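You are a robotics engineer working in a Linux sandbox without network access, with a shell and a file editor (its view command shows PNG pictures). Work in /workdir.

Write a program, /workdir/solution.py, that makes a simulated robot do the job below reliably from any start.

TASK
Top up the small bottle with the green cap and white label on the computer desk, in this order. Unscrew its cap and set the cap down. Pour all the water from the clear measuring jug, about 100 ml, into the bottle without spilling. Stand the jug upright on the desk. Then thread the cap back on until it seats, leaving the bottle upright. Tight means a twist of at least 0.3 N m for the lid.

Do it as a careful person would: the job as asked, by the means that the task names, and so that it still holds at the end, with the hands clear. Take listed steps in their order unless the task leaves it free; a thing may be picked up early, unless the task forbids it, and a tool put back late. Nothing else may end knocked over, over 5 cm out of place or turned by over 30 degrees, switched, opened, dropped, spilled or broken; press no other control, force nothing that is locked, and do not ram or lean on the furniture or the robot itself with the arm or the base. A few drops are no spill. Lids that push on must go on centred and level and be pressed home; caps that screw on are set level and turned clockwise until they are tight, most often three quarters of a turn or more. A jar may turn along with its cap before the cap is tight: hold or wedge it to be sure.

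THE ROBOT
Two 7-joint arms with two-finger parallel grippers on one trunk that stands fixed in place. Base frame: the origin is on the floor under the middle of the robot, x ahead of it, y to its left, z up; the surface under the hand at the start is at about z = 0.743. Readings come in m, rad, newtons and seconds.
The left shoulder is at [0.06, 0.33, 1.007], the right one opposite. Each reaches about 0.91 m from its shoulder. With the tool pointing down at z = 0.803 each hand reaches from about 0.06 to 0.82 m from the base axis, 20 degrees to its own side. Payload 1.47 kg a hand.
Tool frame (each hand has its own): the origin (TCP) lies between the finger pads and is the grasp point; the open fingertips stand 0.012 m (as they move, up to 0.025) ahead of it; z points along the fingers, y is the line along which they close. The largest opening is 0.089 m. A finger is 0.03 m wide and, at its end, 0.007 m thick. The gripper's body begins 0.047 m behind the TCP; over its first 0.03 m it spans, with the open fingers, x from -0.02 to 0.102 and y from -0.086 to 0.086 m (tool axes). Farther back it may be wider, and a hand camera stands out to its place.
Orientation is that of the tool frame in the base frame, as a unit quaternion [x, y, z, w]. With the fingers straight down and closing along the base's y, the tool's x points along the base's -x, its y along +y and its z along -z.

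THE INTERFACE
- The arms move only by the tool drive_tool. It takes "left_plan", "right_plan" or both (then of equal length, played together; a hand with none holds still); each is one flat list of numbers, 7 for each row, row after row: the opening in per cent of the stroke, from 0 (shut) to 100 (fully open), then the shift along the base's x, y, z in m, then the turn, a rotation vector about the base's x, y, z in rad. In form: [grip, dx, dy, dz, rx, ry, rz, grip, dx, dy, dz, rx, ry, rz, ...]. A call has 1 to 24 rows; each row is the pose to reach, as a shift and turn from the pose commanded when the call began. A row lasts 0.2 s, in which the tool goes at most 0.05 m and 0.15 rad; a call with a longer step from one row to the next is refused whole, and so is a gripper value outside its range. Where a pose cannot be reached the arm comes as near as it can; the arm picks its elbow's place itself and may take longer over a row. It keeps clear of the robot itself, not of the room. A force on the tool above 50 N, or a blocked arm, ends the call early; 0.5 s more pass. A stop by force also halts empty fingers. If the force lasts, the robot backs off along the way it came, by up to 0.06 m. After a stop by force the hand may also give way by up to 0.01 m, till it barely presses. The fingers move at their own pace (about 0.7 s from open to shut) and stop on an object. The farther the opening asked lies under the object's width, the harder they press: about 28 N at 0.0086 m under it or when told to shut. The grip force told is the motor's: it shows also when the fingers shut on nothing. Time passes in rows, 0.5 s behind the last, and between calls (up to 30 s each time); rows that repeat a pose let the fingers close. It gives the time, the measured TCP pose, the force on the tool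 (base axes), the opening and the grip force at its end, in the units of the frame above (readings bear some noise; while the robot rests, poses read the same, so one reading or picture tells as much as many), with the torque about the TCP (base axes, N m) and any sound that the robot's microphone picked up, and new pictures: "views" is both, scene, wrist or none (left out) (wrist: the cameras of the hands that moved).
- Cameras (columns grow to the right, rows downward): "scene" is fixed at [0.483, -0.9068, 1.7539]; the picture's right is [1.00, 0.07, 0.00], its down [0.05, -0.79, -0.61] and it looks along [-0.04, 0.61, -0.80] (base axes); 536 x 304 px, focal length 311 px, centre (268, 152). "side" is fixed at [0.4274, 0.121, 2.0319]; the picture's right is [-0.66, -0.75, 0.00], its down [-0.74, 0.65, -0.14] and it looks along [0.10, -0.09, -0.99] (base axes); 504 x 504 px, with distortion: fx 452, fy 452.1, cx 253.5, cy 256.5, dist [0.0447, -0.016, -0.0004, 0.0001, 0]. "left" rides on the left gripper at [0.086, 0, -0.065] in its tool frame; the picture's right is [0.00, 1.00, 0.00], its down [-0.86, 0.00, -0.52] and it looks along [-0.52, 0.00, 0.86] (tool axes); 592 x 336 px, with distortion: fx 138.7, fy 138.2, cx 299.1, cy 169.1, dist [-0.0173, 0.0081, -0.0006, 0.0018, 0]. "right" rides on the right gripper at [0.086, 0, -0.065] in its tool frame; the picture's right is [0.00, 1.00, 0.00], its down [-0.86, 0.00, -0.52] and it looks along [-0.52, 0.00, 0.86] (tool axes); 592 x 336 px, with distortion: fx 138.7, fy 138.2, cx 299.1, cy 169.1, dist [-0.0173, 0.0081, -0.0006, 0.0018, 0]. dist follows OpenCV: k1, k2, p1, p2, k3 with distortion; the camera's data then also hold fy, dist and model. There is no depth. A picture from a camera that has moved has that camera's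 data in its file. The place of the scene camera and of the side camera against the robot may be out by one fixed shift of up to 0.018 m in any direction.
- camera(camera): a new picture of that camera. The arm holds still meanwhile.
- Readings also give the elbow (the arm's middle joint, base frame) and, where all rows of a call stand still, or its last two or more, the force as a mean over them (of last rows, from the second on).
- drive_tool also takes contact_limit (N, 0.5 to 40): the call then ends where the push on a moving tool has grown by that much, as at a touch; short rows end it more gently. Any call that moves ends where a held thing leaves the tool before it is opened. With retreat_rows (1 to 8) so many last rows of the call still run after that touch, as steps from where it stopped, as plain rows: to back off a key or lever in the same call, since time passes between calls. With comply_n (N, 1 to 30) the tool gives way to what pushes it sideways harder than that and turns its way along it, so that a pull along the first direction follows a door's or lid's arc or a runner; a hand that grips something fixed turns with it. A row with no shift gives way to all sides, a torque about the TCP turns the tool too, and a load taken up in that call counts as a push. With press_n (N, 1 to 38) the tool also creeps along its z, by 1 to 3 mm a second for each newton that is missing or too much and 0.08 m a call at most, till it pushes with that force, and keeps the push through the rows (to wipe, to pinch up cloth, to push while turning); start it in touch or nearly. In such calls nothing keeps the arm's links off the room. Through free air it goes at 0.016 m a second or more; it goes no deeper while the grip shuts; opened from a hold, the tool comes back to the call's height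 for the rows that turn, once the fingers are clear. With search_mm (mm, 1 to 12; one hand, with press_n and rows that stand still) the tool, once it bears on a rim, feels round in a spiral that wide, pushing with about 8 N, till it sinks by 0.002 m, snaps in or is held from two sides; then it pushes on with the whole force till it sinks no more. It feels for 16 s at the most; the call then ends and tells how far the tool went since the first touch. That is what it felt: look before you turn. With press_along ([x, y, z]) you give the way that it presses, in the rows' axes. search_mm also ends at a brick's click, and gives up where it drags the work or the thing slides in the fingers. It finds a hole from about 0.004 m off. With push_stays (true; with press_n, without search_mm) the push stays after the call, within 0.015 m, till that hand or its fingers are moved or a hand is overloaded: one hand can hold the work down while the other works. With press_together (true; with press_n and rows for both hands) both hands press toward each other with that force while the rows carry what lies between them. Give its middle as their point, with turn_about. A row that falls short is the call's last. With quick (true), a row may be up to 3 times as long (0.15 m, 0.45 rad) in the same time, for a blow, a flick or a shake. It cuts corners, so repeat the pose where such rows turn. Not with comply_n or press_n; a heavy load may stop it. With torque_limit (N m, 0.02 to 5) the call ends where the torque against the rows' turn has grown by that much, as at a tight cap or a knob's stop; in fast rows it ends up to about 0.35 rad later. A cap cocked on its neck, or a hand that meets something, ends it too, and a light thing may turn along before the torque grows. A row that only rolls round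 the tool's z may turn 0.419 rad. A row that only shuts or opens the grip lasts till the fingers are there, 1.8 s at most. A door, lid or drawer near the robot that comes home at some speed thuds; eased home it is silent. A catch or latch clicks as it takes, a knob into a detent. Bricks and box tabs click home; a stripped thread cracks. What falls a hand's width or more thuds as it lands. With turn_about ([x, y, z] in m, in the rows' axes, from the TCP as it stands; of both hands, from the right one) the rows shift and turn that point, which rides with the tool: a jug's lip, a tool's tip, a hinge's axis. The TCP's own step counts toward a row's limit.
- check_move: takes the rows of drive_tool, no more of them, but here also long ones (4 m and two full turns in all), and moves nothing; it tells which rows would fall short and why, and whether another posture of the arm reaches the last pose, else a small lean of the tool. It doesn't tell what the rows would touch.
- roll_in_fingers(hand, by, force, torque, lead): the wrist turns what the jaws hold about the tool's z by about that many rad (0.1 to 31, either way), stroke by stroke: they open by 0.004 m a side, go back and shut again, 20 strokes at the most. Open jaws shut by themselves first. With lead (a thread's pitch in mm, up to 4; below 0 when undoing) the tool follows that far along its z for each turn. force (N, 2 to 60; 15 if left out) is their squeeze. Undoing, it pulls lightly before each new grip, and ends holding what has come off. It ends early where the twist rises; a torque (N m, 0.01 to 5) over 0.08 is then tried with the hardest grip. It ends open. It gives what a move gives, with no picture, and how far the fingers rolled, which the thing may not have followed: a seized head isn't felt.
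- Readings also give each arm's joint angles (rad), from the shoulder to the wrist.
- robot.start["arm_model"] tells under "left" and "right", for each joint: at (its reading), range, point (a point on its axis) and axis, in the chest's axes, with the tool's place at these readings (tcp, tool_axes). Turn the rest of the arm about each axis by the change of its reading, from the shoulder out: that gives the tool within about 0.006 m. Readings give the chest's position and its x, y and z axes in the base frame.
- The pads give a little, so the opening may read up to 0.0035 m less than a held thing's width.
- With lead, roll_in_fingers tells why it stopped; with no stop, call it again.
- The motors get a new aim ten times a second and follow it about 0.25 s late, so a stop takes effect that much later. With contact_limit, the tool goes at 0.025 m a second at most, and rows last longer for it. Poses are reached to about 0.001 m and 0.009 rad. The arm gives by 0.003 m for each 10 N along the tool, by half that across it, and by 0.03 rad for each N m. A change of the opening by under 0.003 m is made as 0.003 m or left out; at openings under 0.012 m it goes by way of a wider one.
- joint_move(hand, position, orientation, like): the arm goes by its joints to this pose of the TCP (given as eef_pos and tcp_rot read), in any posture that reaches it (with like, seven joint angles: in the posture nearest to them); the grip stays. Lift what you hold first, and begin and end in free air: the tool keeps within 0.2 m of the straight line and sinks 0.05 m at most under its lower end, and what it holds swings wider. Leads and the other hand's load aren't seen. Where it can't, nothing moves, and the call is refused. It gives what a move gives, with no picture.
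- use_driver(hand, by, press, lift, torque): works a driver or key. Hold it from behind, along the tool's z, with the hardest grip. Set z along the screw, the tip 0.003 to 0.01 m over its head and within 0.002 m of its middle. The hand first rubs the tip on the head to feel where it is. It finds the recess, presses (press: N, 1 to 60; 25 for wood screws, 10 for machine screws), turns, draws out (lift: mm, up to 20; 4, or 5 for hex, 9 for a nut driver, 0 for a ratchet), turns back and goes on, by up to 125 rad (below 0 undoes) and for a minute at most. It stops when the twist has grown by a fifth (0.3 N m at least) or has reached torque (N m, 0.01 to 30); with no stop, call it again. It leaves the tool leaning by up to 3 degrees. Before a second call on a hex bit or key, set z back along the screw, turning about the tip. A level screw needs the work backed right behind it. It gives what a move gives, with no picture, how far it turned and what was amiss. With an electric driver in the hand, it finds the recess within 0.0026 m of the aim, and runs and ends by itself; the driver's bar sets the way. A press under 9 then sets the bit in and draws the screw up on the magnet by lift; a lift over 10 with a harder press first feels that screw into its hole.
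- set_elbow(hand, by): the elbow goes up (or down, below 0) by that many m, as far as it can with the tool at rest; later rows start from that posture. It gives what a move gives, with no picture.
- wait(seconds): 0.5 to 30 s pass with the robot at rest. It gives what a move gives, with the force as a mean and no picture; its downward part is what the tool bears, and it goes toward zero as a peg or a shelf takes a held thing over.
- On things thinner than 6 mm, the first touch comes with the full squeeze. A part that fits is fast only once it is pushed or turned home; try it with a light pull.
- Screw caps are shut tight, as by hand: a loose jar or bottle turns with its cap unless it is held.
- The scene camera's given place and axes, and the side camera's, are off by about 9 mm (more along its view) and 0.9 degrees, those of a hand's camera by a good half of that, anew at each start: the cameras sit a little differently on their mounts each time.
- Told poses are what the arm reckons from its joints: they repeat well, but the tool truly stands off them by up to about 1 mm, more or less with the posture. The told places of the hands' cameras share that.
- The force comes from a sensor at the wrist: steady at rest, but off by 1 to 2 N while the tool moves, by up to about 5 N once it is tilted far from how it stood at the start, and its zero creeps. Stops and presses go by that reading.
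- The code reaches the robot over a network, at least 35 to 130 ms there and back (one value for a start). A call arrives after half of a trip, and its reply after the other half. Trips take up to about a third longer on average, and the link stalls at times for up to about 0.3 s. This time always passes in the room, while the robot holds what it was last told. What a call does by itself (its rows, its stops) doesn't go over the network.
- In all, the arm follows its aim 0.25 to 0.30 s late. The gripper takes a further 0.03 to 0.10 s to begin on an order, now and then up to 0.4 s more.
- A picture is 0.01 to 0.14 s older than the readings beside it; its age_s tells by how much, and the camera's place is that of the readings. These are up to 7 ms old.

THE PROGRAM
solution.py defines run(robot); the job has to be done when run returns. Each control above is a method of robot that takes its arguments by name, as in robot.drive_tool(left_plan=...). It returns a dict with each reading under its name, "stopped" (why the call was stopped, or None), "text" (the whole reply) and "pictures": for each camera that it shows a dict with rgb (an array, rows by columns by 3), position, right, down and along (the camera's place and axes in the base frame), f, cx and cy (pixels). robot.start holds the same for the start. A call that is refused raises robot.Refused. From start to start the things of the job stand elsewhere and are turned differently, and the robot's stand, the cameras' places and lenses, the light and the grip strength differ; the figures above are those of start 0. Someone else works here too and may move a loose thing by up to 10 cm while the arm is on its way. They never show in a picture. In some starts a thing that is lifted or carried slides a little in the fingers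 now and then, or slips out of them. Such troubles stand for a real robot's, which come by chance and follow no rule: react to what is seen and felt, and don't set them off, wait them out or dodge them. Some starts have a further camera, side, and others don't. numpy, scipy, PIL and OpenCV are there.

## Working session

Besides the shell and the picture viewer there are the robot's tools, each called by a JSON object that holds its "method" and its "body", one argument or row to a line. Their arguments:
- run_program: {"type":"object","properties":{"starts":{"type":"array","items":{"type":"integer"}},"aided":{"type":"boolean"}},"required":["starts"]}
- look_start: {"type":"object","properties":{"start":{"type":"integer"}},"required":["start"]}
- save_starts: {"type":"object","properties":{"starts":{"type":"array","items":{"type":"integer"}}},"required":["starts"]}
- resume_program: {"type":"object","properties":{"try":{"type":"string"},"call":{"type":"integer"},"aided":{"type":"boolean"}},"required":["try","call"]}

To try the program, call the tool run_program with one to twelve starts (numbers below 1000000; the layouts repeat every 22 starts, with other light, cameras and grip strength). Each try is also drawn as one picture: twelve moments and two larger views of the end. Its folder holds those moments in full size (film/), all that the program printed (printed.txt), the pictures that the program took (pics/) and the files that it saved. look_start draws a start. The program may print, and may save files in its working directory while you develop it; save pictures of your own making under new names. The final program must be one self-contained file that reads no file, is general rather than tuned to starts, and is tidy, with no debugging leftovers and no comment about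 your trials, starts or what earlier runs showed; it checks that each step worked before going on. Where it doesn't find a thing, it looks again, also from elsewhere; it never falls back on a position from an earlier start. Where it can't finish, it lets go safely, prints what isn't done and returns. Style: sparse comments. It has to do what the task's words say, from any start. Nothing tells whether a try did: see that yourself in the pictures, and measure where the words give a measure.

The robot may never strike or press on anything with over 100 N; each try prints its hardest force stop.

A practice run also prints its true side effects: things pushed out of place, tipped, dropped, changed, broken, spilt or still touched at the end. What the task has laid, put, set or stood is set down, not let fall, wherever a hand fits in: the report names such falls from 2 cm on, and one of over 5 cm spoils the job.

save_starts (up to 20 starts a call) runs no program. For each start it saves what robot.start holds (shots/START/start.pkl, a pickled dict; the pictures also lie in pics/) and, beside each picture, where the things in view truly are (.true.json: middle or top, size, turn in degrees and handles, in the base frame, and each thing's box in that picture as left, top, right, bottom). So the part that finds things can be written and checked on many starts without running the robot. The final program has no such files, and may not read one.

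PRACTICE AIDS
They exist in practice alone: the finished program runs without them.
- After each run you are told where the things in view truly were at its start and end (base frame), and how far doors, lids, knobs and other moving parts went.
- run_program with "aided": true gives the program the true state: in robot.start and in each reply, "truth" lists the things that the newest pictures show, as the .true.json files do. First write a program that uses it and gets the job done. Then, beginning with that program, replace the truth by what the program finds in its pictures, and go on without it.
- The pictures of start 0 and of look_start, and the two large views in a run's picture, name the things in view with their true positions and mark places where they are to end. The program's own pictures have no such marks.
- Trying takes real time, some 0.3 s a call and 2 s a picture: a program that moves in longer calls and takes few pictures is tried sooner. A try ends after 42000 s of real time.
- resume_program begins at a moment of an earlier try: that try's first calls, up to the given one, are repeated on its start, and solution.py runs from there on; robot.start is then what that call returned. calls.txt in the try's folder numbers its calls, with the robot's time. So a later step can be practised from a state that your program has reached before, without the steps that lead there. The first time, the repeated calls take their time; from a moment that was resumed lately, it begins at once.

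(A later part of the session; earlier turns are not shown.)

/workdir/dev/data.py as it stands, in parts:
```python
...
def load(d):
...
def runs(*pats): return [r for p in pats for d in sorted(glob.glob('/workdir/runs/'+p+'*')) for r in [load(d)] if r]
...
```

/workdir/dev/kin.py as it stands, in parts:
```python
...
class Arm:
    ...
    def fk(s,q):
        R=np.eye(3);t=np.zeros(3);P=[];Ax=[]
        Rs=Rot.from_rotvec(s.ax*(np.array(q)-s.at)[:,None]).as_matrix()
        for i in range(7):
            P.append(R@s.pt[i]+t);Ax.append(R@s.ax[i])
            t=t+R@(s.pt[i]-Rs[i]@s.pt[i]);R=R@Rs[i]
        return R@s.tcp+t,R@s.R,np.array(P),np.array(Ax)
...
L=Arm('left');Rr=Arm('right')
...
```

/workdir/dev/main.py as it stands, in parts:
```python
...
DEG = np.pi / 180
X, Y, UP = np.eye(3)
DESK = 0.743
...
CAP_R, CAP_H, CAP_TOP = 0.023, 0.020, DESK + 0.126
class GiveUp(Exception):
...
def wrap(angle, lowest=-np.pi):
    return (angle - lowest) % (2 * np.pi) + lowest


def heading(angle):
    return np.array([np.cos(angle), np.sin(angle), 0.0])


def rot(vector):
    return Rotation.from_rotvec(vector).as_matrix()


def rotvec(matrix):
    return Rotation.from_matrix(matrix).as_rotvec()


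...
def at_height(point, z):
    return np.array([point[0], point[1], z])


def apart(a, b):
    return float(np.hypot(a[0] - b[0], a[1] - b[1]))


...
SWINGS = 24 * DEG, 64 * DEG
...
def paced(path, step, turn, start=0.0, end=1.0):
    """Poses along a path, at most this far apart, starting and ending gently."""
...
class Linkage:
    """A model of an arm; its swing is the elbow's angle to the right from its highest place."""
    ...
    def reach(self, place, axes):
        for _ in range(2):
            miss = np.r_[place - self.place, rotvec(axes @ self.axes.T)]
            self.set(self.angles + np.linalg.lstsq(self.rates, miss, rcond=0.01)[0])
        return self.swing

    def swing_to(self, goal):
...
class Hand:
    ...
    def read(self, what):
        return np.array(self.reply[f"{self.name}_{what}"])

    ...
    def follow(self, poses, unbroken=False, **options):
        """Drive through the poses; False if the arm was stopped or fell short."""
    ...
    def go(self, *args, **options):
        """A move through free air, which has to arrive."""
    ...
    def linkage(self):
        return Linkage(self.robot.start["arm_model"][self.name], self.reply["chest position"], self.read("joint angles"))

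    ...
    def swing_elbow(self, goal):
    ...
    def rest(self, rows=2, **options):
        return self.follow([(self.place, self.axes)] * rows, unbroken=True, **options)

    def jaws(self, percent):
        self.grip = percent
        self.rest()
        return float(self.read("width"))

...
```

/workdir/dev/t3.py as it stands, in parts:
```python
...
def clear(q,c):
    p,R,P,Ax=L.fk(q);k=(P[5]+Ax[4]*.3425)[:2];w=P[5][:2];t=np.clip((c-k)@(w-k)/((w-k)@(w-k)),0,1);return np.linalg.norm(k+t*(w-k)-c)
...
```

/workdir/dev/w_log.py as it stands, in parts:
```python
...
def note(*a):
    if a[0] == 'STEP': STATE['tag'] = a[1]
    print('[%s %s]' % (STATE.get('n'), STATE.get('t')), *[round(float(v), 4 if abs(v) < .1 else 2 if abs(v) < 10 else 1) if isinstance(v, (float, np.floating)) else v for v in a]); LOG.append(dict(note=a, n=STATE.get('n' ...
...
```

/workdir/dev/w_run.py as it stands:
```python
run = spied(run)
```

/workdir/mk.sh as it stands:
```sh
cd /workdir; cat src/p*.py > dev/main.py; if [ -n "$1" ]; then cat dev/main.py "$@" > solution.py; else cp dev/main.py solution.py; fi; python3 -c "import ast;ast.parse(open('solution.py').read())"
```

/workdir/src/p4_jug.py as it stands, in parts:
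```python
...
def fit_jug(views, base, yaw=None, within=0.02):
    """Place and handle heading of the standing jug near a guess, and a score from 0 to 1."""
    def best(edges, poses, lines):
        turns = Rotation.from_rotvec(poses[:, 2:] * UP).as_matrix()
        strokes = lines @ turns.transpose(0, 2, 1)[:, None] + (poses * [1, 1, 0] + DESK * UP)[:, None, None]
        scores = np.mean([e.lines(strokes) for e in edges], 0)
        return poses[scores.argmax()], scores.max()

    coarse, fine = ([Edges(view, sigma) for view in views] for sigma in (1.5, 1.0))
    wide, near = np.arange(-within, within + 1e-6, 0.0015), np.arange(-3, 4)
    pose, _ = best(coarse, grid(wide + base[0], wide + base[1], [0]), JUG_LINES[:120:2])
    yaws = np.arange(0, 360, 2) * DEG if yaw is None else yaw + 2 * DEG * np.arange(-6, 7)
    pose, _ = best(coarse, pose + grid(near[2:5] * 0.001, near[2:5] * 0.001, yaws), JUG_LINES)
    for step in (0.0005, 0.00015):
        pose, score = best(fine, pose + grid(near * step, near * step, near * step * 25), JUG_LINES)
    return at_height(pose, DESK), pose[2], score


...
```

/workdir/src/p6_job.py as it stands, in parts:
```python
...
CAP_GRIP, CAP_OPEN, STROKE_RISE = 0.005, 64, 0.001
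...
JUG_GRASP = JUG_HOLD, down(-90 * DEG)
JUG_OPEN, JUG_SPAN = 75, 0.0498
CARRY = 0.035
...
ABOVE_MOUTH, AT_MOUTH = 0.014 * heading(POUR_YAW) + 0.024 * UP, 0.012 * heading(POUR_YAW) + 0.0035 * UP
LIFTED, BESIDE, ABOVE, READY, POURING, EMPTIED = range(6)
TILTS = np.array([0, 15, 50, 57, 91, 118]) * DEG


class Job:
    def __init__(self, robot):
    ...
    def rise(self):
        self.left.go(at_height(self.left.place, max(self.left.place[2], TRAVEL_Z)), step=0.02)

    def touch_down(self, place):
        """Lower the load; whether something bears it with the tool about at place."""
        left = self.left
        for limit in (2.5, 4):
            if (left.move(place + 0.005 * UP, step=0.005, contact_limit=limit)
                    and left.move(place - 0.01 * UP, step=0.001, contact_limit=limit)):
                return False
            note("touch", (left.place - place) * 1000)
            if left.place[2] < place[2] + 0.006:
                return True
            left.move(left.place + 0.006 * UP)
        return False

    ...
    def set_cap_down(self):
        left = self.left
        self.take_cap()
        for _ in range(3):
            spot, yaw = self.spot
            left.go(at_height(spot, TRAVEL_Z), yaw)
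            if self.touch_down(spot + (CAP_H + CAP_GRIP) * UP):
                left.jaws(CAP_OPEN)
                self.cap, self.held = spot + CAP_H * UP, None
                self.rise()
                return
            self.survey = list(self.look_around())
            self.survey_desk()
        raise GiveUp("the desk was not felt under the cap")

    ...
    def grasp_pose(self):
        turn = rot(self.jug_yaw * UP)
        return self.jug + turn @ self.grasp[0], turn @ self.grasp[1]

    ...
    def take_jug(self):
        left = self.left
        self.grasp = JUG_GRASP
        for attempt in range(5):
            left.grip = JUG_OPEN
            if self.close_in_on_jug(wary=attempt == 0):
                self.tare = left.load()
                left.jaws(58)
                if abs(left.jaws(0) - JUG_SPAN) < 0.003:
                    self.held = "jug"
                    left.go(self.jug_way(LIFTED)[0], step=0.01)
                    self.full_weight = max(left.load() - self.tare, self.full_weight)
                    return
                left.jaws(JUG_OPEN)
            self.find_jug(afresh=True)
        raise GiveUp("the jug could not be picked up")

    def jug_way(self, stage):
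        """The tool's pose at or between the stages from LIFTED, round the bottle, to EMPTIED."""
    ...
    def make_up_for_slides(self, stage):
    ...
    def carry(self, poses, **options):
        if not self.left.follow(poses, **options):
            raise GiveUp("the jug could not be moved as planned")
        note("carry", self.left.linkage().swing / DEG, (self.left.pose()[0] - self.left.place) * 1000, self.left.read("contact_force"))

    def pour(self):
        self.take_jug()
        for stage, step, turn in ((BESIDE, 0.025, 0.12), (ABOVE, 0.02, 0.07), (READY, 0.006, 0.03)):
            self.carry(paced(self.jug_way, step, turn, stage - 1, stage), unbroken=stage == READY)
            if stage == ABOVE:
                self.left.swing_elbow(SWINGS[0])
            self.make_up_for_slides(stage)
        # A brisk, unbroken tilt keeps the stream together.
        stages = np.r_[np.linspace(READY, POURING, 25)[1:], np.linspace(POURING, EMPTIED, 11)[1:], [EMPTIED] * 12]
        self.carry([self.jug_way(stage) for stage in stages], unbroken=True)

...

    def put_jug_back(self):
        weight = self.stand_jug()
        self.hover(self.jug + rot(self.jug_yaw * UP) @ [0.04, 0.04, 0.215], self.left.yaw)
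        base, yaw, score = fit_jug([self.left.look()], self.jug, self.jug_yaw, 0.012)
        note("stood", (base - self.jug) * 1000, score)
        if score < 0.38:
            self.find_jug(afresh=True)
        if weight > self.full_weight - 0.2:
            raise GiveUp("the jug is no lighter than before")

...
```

View /workdir/view/a.png

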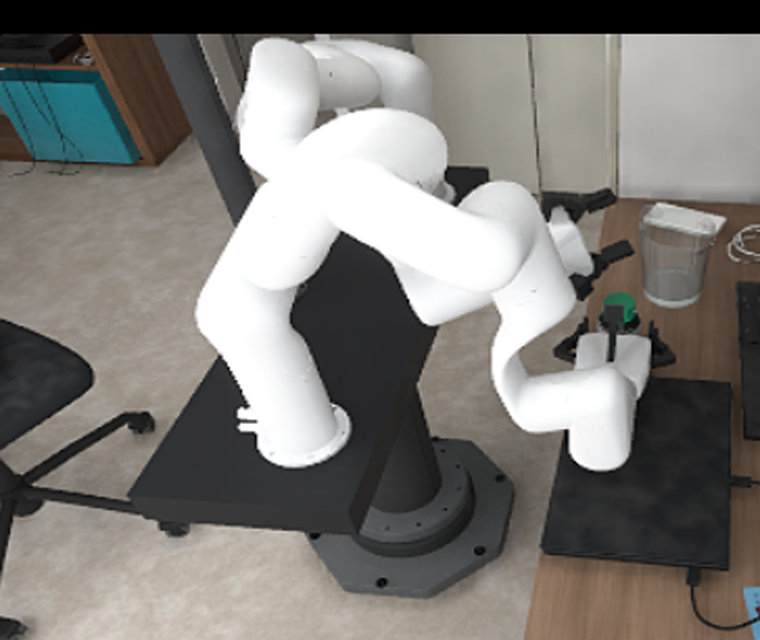

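```bash
cd /workdir/dev && cp ../src/p6_job.py /tmp/p6.py; cat > t30.py <<'E'
from data import *
import json,main,kin
from t3 import clear
main.note=lambda *a:0
def layouts():
    out=[]
    for s in range(22):
        T={}
        for f in glob.glob(f'../shots/{s}/pics/000_*.true.json'): T.update({t['name']:t for t in json.load(open(f))['things']})
        t=T['measuring jug'];y=t['yaw']*DEG
        out.append((at_height(T['lid']['centre'],CAP_TOP),at_height(np.array(t['centre'])-heading(y)*.0147,DESK),y,np.array(T['desk top']['top'])))
    return out
S=pickle.load(open('../shots/0/start.pkl','rb'))
def arm_at(p,a,psi):
    k=Linkage(S['arm_model']['left'],S['chest position'],np.array([1.6,.7,-.9,1.6,-.6,.9,.1]));p0,a0=k.place,k.axes
    for t in np.linspace(0,1,12): k.reach(p0+(p-p0)*t,rot(t*rotvec(a@a0.T))@a0)
    k.swing_to(psi);return k
def mast(q):
    p,R,P,Ax=kin.L.fk(q);c=P[5]+Ax[4]*.3425;return min(apart(x,[-.19,0]) for x in np.linspace(c,P[5],8))
if __name__=='__main__':
  Ls=layouts();print([(i,(l[0][:2]*1000).astype(int).tolist()) for i,l in enumerate(Ls)])
  for yaw in (25,10,-5,-20):
    main.POUR_YAW=(360+yaw)*DEG
    for psi in (24,8,0,-10):
        out=[]
        for i in (21,8,11,12,15,19):
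            J=Job.__new__(Job);J.bottle,J.jug,J.jug_yaw,D=Ls[i];J.grasp=JUG_GRASP
            k=arm_at(*J.jug_way(2),psi*DEG);R=[]
            for s in np.arange(2,5.01,.1): k.reach(*J.jug_way(s));R.append((mast(k.angles),k.angles[5],clear(k.angles,D[:2]+[-.29,.49])))
            m=np.min(R,0);out.append('m%2.0f q%.1f w%2.0f p%3.0f'%(m[0]*100,m[1],m[2]*100,k.swing/DEG))
        print(yaw,psi,' | '.join(out))
E
cd ..; sh mk.sh dev/w_log.py dev/w_run.py; cd dev; python3 t30.py
```

```text
[(0, [419, -5]), (1, [569, -161]), (2, [408, -5]), (3, [450, -71]), (4, [471, -34]), (5, [488, -39]), (6, [505, -11]), (7, [486, -48]), (8, [403, 17]), (9, [405, -20]), (10, [465, -54]), (11, [416, -74]), (12, [482, -124]), (13, [413, -51]), (14, [423, -38]), (15, [506, 27]), (16, [432, -40]), (17, [446, -57]), (18, [506, -125]), (19, [641, -20]), (20, [527, -41]), (21, [353, -30])]
25 24 m 6 q0.8 w36 p 70 | m 6 q0.6 w34 p 76 | m 7 q0.8 w35 p 62 | m15 q0.9 w38 p 55 | m 9 q0.5 w30 p 76 | m24 q0.6 w36 p 69
25 8 m 7 q1.0 w30 p 53 | m 7 q0.8 w30 p 56 | m20 q1.0 w30 p 21 | m25 q1.0 w33 p 23 | m28 q0.7 w25 p 17 | m33 q0.8 w33 p 28
25 0 m27 q1.1 w26 p -4 | m31 q1.0 w28 p -4 | m29 q1.1 w27 p  1 | m30 q1.1 w30 p 10 | m37 q0.8 w21 p -2 | m38 q0.9 w31 p 15
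25 -10 m29 q1.1 w24 p-29 | m32 q1.0 w27 p-28 | m35 q1.2 w22 p-16 | m35 q1.2 w26 p -3 | m42 q1.0 w17 p-18 | m43 q1.0 w29 p  3
10 24 m25 q0.8 w25 p-30 | m13 q0.7 w27 p 36 | m 5 q0.5 w34 p 78 | m 9 q0.6 w37 p 69 | m 9 q-0.0 w29 p113 | m21 q0.0 w35 p116
10 8 m25 q0.8 w25 p-30 | m13 q0.7 w27 p 36 | m21 q0.7 w29 p 17 | m25 q0.8 w32 p 19 | m30 q0.5 w24 p 13 | m31 q0.5 w32 p 31
10 0 m25 q0.8 w26 p -7 | m30 q0.7 w27 p -7 | m30 q0.8 w26 p -2 | m31 q0.9 w29 p  6 | m39 q0.6 w20 p -3 | m38 q0.6 w30 p 14
10 -10 m12 q1.0 w21 p 33 | m18 q0.8 w23 p 23 | m32 q1.0 w21 p-18 | m36 q1.0 w25 p -6 | m40 q0.7 w16 p-18 | m44 q0.7 w27 p  1
-5 24 m12 q0.5 w27 p 49 | m13 q0.4 w26 p 42 | m 6 q-0.1 w32 p115 | m 8 q-0.0 w36 p116 | m14 q-0.5 w28 p138 | m27 q-0.5 w34 p145
-5 8 m12 q0.5 w27 p 49 | m13 q0.4 w26 p 42 | m24 q0.5 w28 p 13 | m26 q0.5 w31 p 17 | m33 q0.2 w23 p 10 | m27 q-0.5 w31 p138
-5 0 m25 q0.6 w25 p -7 | m31 q0.5 w25 p -6 | m31 q0.6 w25 p -3 | m33 q0.6 w28 p  4 | m40 q0.3 w19 p -3 | m37 q0.2 w29 p 18
-5 -10 m20 q0.7 w20 p 17 | m25 q0.6 w22 p 12 | m32 q0.7 w20 p-18 | m38 q0.7 w24 p -7 | m42 q0.5 w15 p-15 | m45 q0.4 w26 p  1
-20 24 m15 q0.3 w25 p 42 | m22 q0.2 w24 p 24 | m 8 q-0.6 w31 p140 | m13 q-0.6 w35 p144 | m34 q-2.1 w24 p  0 | m44 q-1.7 w33 p  1
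-20 8 m15 q0.3 w25 p 42 | m22 q0.2 w24 p 24 | m28 q0.2 w26 p 10 | m24 q0.1 w30 p 25 | m20 q-1.1 w21 p100 | m41 q-1.5 w31 p 45
-20 0 m29 q0.3 w24 p -5 | m35 q0.2 w24 p -3 | m34 q0.3 w23 p -3 | m35 q0.3 w27 p  3 | m42 q0.1 w18 p -2 | m34 q-1.2 w28 p 81
-20 -10 m25 q0.5 w17 p  9 | m30 q0.3 w19 p  8 | m35 q0.5 w19 p-15 | m40 q0.4 w23 p -7 | m41 q0.2 w14 p-12 | m39 q-0.2 w25 p 19
```

```bash
cd /workdir && python3 - <<'E'
p='src/p6_job.py';s=open(p).read()
a=s.index("    def pour(self):");b=s.index("    def put_jug_back")
s=s[:a]+'''    def stage_now(self):
        stages = np.linspace(LIFTED, EMPTIED, 201)
        return stages[np.argmin([np.linalg.norm(place - self.left.place) + 0.1 * np.linalg.norm(axes - self.left.axes)
                                 for place, axes in map(self.jug_way, stages)])]

    def pour(self):
        left = self.left
        self.take_jug()
        for stage, step, turn in ((BESIDE, 0.025, 0.12), (ABOVE, 0.02, 0.07), (READY, 0.006, 0.03)):
            self.carry(paced(self.jug_way, step, turn, stage - 1, stage), unbroken=stage == READY)
            if stage == ABOVE:
                left.swing_elbow(POUR_SWING)
            self.make_up_for_slides(stage)
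        # A brisk, unbroken tilt keeps the stream together.
        stages = np.r_[np.linspace(READY, POURING, 25)[1:], np.linspace(POURING, EMPTIED, 11)[1:], [EMPTIED] * 12]
        if not left.follow([self.jug_way(stage) for stage in stages], unbroken=True):
            left.swing_elbow(POUR_SWING)
            self.carry(paced(self.jug_way, 0.01, 0.04, self.stage_now(), EMPTIED), unbroken=True)
            left.rest(12)
        note("poured", left.linkage().swing / DEG)

    def carry_jug_back(self):
        left, stage = self.left, self.stage_now()
        for goal in (POURING, (POURING + READY) / 2, ABOVE, BESIDE, LIFTED):
            if goal < stage:
                self.carry(paced(self.jug_way, 0.025, 0.12, stage, goal), unbroken=goal > READY)
                if goal == POURING and left.linkage().swing < SWINGS[0] - 4 * DEG:
                    left.swing_elbow(SWINGS[0])
                stage = goal

    def stand_jug(self):
        left = self.left
        if self.held != "jug":
            self.take_jug()
        self.carry_jug_back()
        for slack in (0.006, 0.012, CARRY):
            self.make_up_for_slides(LIFTED)
            weight = left.load() - self.tare
            note("weights", self.full_weight, weight)
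            if self.touch_down(self.grasp_pose()[0], slack):
                left.jaws(62)
                left.jaws(JUG_OPEN)
                self.held = None
                self.rise()
                return weight
            left.go(self.jug_way(LIFTED)[0], step=0.01)
        raise GiveUp("the desk was not felt under the jug")

'''+s[b:]
s=s.replace('''    def touch_down(self, place):
        """Lower the load; whether something bears it with the tool about at place."""''','''    def touch_down(self, place, slack):
        """Lower the load; whether something bears it with the tool at most slack above place."""''')
s=s.replace("if left.place[2] < place[2] + 0.006:\n                return True","if left.place[2] < place[2] + slack:\n                return True")
s=s.replace("self.touch_down(spot + (CAP_H + CAP_GRIP) * UP)","self.touch_down(spot + (CAP_H + CAP_GRIP) * UP, 0.009)")
s=s.replace("""LIFTED, BESIDE, ABOVE, READY, POURING, EMPTIED = range(6)
TILTS = np.array([0, 15, 50, 57, 91, 118]) * DEG
""","""LIFTED, BESIDE, ABOVE, READY, POURING, EMPTIED = range(6)
TILTS = np.array([0, 15, 50, 57, 91, 118]) * DEG
# Tilting the jug swings the elbow back toward the robot's mast, so it starts high.
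POUR_SWING = 11 * DEG
""")
open(p,'w').write(s)
E
sh mk.sh dev/w_log.py dev/w_run.py; sed 's/  */ /g' runs/020_start60/printed.txt | sed -n '/STEP screw/,$p' | grep -v '^ *$' | cut -c1-150; sed 's/  */ /g' runs/020_start63/printed.txt | sed -n '1,/STEP pour/p' | grep -E 'jug|spot|mount'
```

```text
[92 160.7] STEP screw the cap on
[95 164.3] cap [ 0.575 -0.042 0.763] 0.0019
[97 170.4] cap [ 0.576 -0.041 0.763] 0.0013
[102 180.2] held cap [-1.829 1.829 1.849] 1.11
[104 183.9] seat [ 0. 0. 15.249]
[105 189.6] searched [0.216 1.882 1.949]
[106 193.4] screw 90.0 [0.13 0.22 0.06] [-4.7 0.4 4.2] [ 1.145 -0.247 7.3 ]
[110 204.1] screw 90.0 [-0.03 0.01 0.06] [-0.3 2.5 4.4] [ 0.645 -0.347 6.3 ]
[114 214.6] screw 82.2 [ 0. 0.04 -0.36] [0. 1.6 1.4] [0.845 0.053 5.9 ]
[115 215.8] twist 0.0
[116 217.0] twist 0.31
[117 218.2] twist 0.52
[118 219.4] twist 0.54
[119 220.6] twist 0.57
[120 221.8] twist 0.56
[121 223.1] twist 0.57
[122 224.3] twist 0.56
[123 225.5] twist 0.85
[12 18.7] mount [ 2.724 0.269 0.729 -0.348 0.499 -2.513] [ 0.641 -0.021 0.869] 0.3 4
[20 28.0] STEP find the jug
[24 33.3] jug [0.585 0.113 0.743] 92.0 0.72
[24 33.3] spot [0.712 0.176 0.743] 425.0 0.0266
```

```bash
cd /workdir/dev && cat > t31.py <<'E'
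from t30 import *
import sys
Ls=layouts()
for r in runs(*sys.argv[1:]):
    b,j,y,D=Ls[int(r['name'].split('start')[1])%22];N=[l['note'] for l in r['log'] if 'note' in l and l['note'][0] in('jug','jug near')]
    print(r['name'][9:],' | '.join('%s %.0f,%.0f %.0f s%.2f'%('J' if n[0]=='jug' else 'n',*((n[1]-j)[:2]*1000),wrap(n[2]*DEG-y)/DEG,n[3]) for n in N[:3]))
E
python3 t31.py 019 020
```

```text
10 J 1,-1 1 s0.80 | n 1,-1 0 s0.77 | n 1,-1 2 s0.65
11 J 0,-0 -0 s0.82 | n 1,1 2 s0.74 | n 0,0 1 s0.70
21 J -0,-1 1 s0.83 | n -0,-1 1 s0.69 | n -1,-1 1 s0.51
3 J -1,-1 -0 s0.79 | n -1,-0 -1 s0.86 | n -1,-0 -0 s0.77
4 J -1,-0 -1 s0.84 | n -2,-0 -0 s0.80 | n -1,-0 -0 s0.66
6 J -1,-0 0 s0.76 | n -1,-1 0 s0.76 | n -1,-1 0 s0.62
8 J 1,-1 0 s0.81 | n 1,-2 -0 s0.81 | n 1,-1 -0 s0.62
9 J -2,-1 0 s0.80 | n -1,0 -0 s0.84 | n -1,-0 1 s0.76
44 J 0,-0 1 s0.87 | n 1,1 0 s0.72 | n 1,1 0 s0.64
45 J -1,-0 0 s0.78 | n -1,-1 0 s0.66 | n -0,-1 1 s0.59
46 J -0,-0 -1 s0.68 | n -0,0 -0 s0.83 | n -0,0 -0 s0.72
56 J -1,0 -0 s0.75 | n -1,-0 -0 s0.73 | n -1,-0 -0 s0.62
57 J -0,-0 0 s0.73 | n 0,0 1 s0.72 | n 0,-1 0 s0.65
58 J -1,-0 1 s0.82 | n -0,-0 0 s0.67 | n -1,0 0 s0.47
59 J 0,1 1 s0.72 | n 1,1 1 s0.78 | n 1,1 1 s0.69
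60 J 0,-1 0 s0.84 | n 1,-1 -1 s0.87 | n 1,-1 1 s0.70
62 J -1,0 1 s0.67 | n -0,0 1 s0.84 | n -0,1 1 s0.80
63 J -1,-2 -1 s0.72 | n -0,-2 -11 s0.57 | n -0,-2 -9 s0.45
64 J -1,-1 -0 s0.79 | n -1,-0 0 s0.69 | n -1,-0 0 s0.60
65 J -1,-1 1 s0.82 | n -1,-0 1 s0.71 | n -0,-0 1 s0.56
```

```bash
cd /workdir && sed -i 's/else yaw + 2 \* DEG \* np.arange(-6, 7)/else [yaw - 2 * DEG, yaw, yaw + 2 * DEG]/' src/p4_jug.py && sed -i 's/wary=attempt == 0/wary=attempt < 3/' src/p6_job.py && sh mk.sh dev/w_log.py dev/w_run.py && grep -n "yaws = np.arange(0, 360" solution.py; rm -rf src_v3; cp -r src src_v3
```

```text
500:    yaws = np.arange(0, 360, 2) * DEG if yaw is None else [yaw - 2 * DEG, yaw, yaw + 2 * DEG]
```

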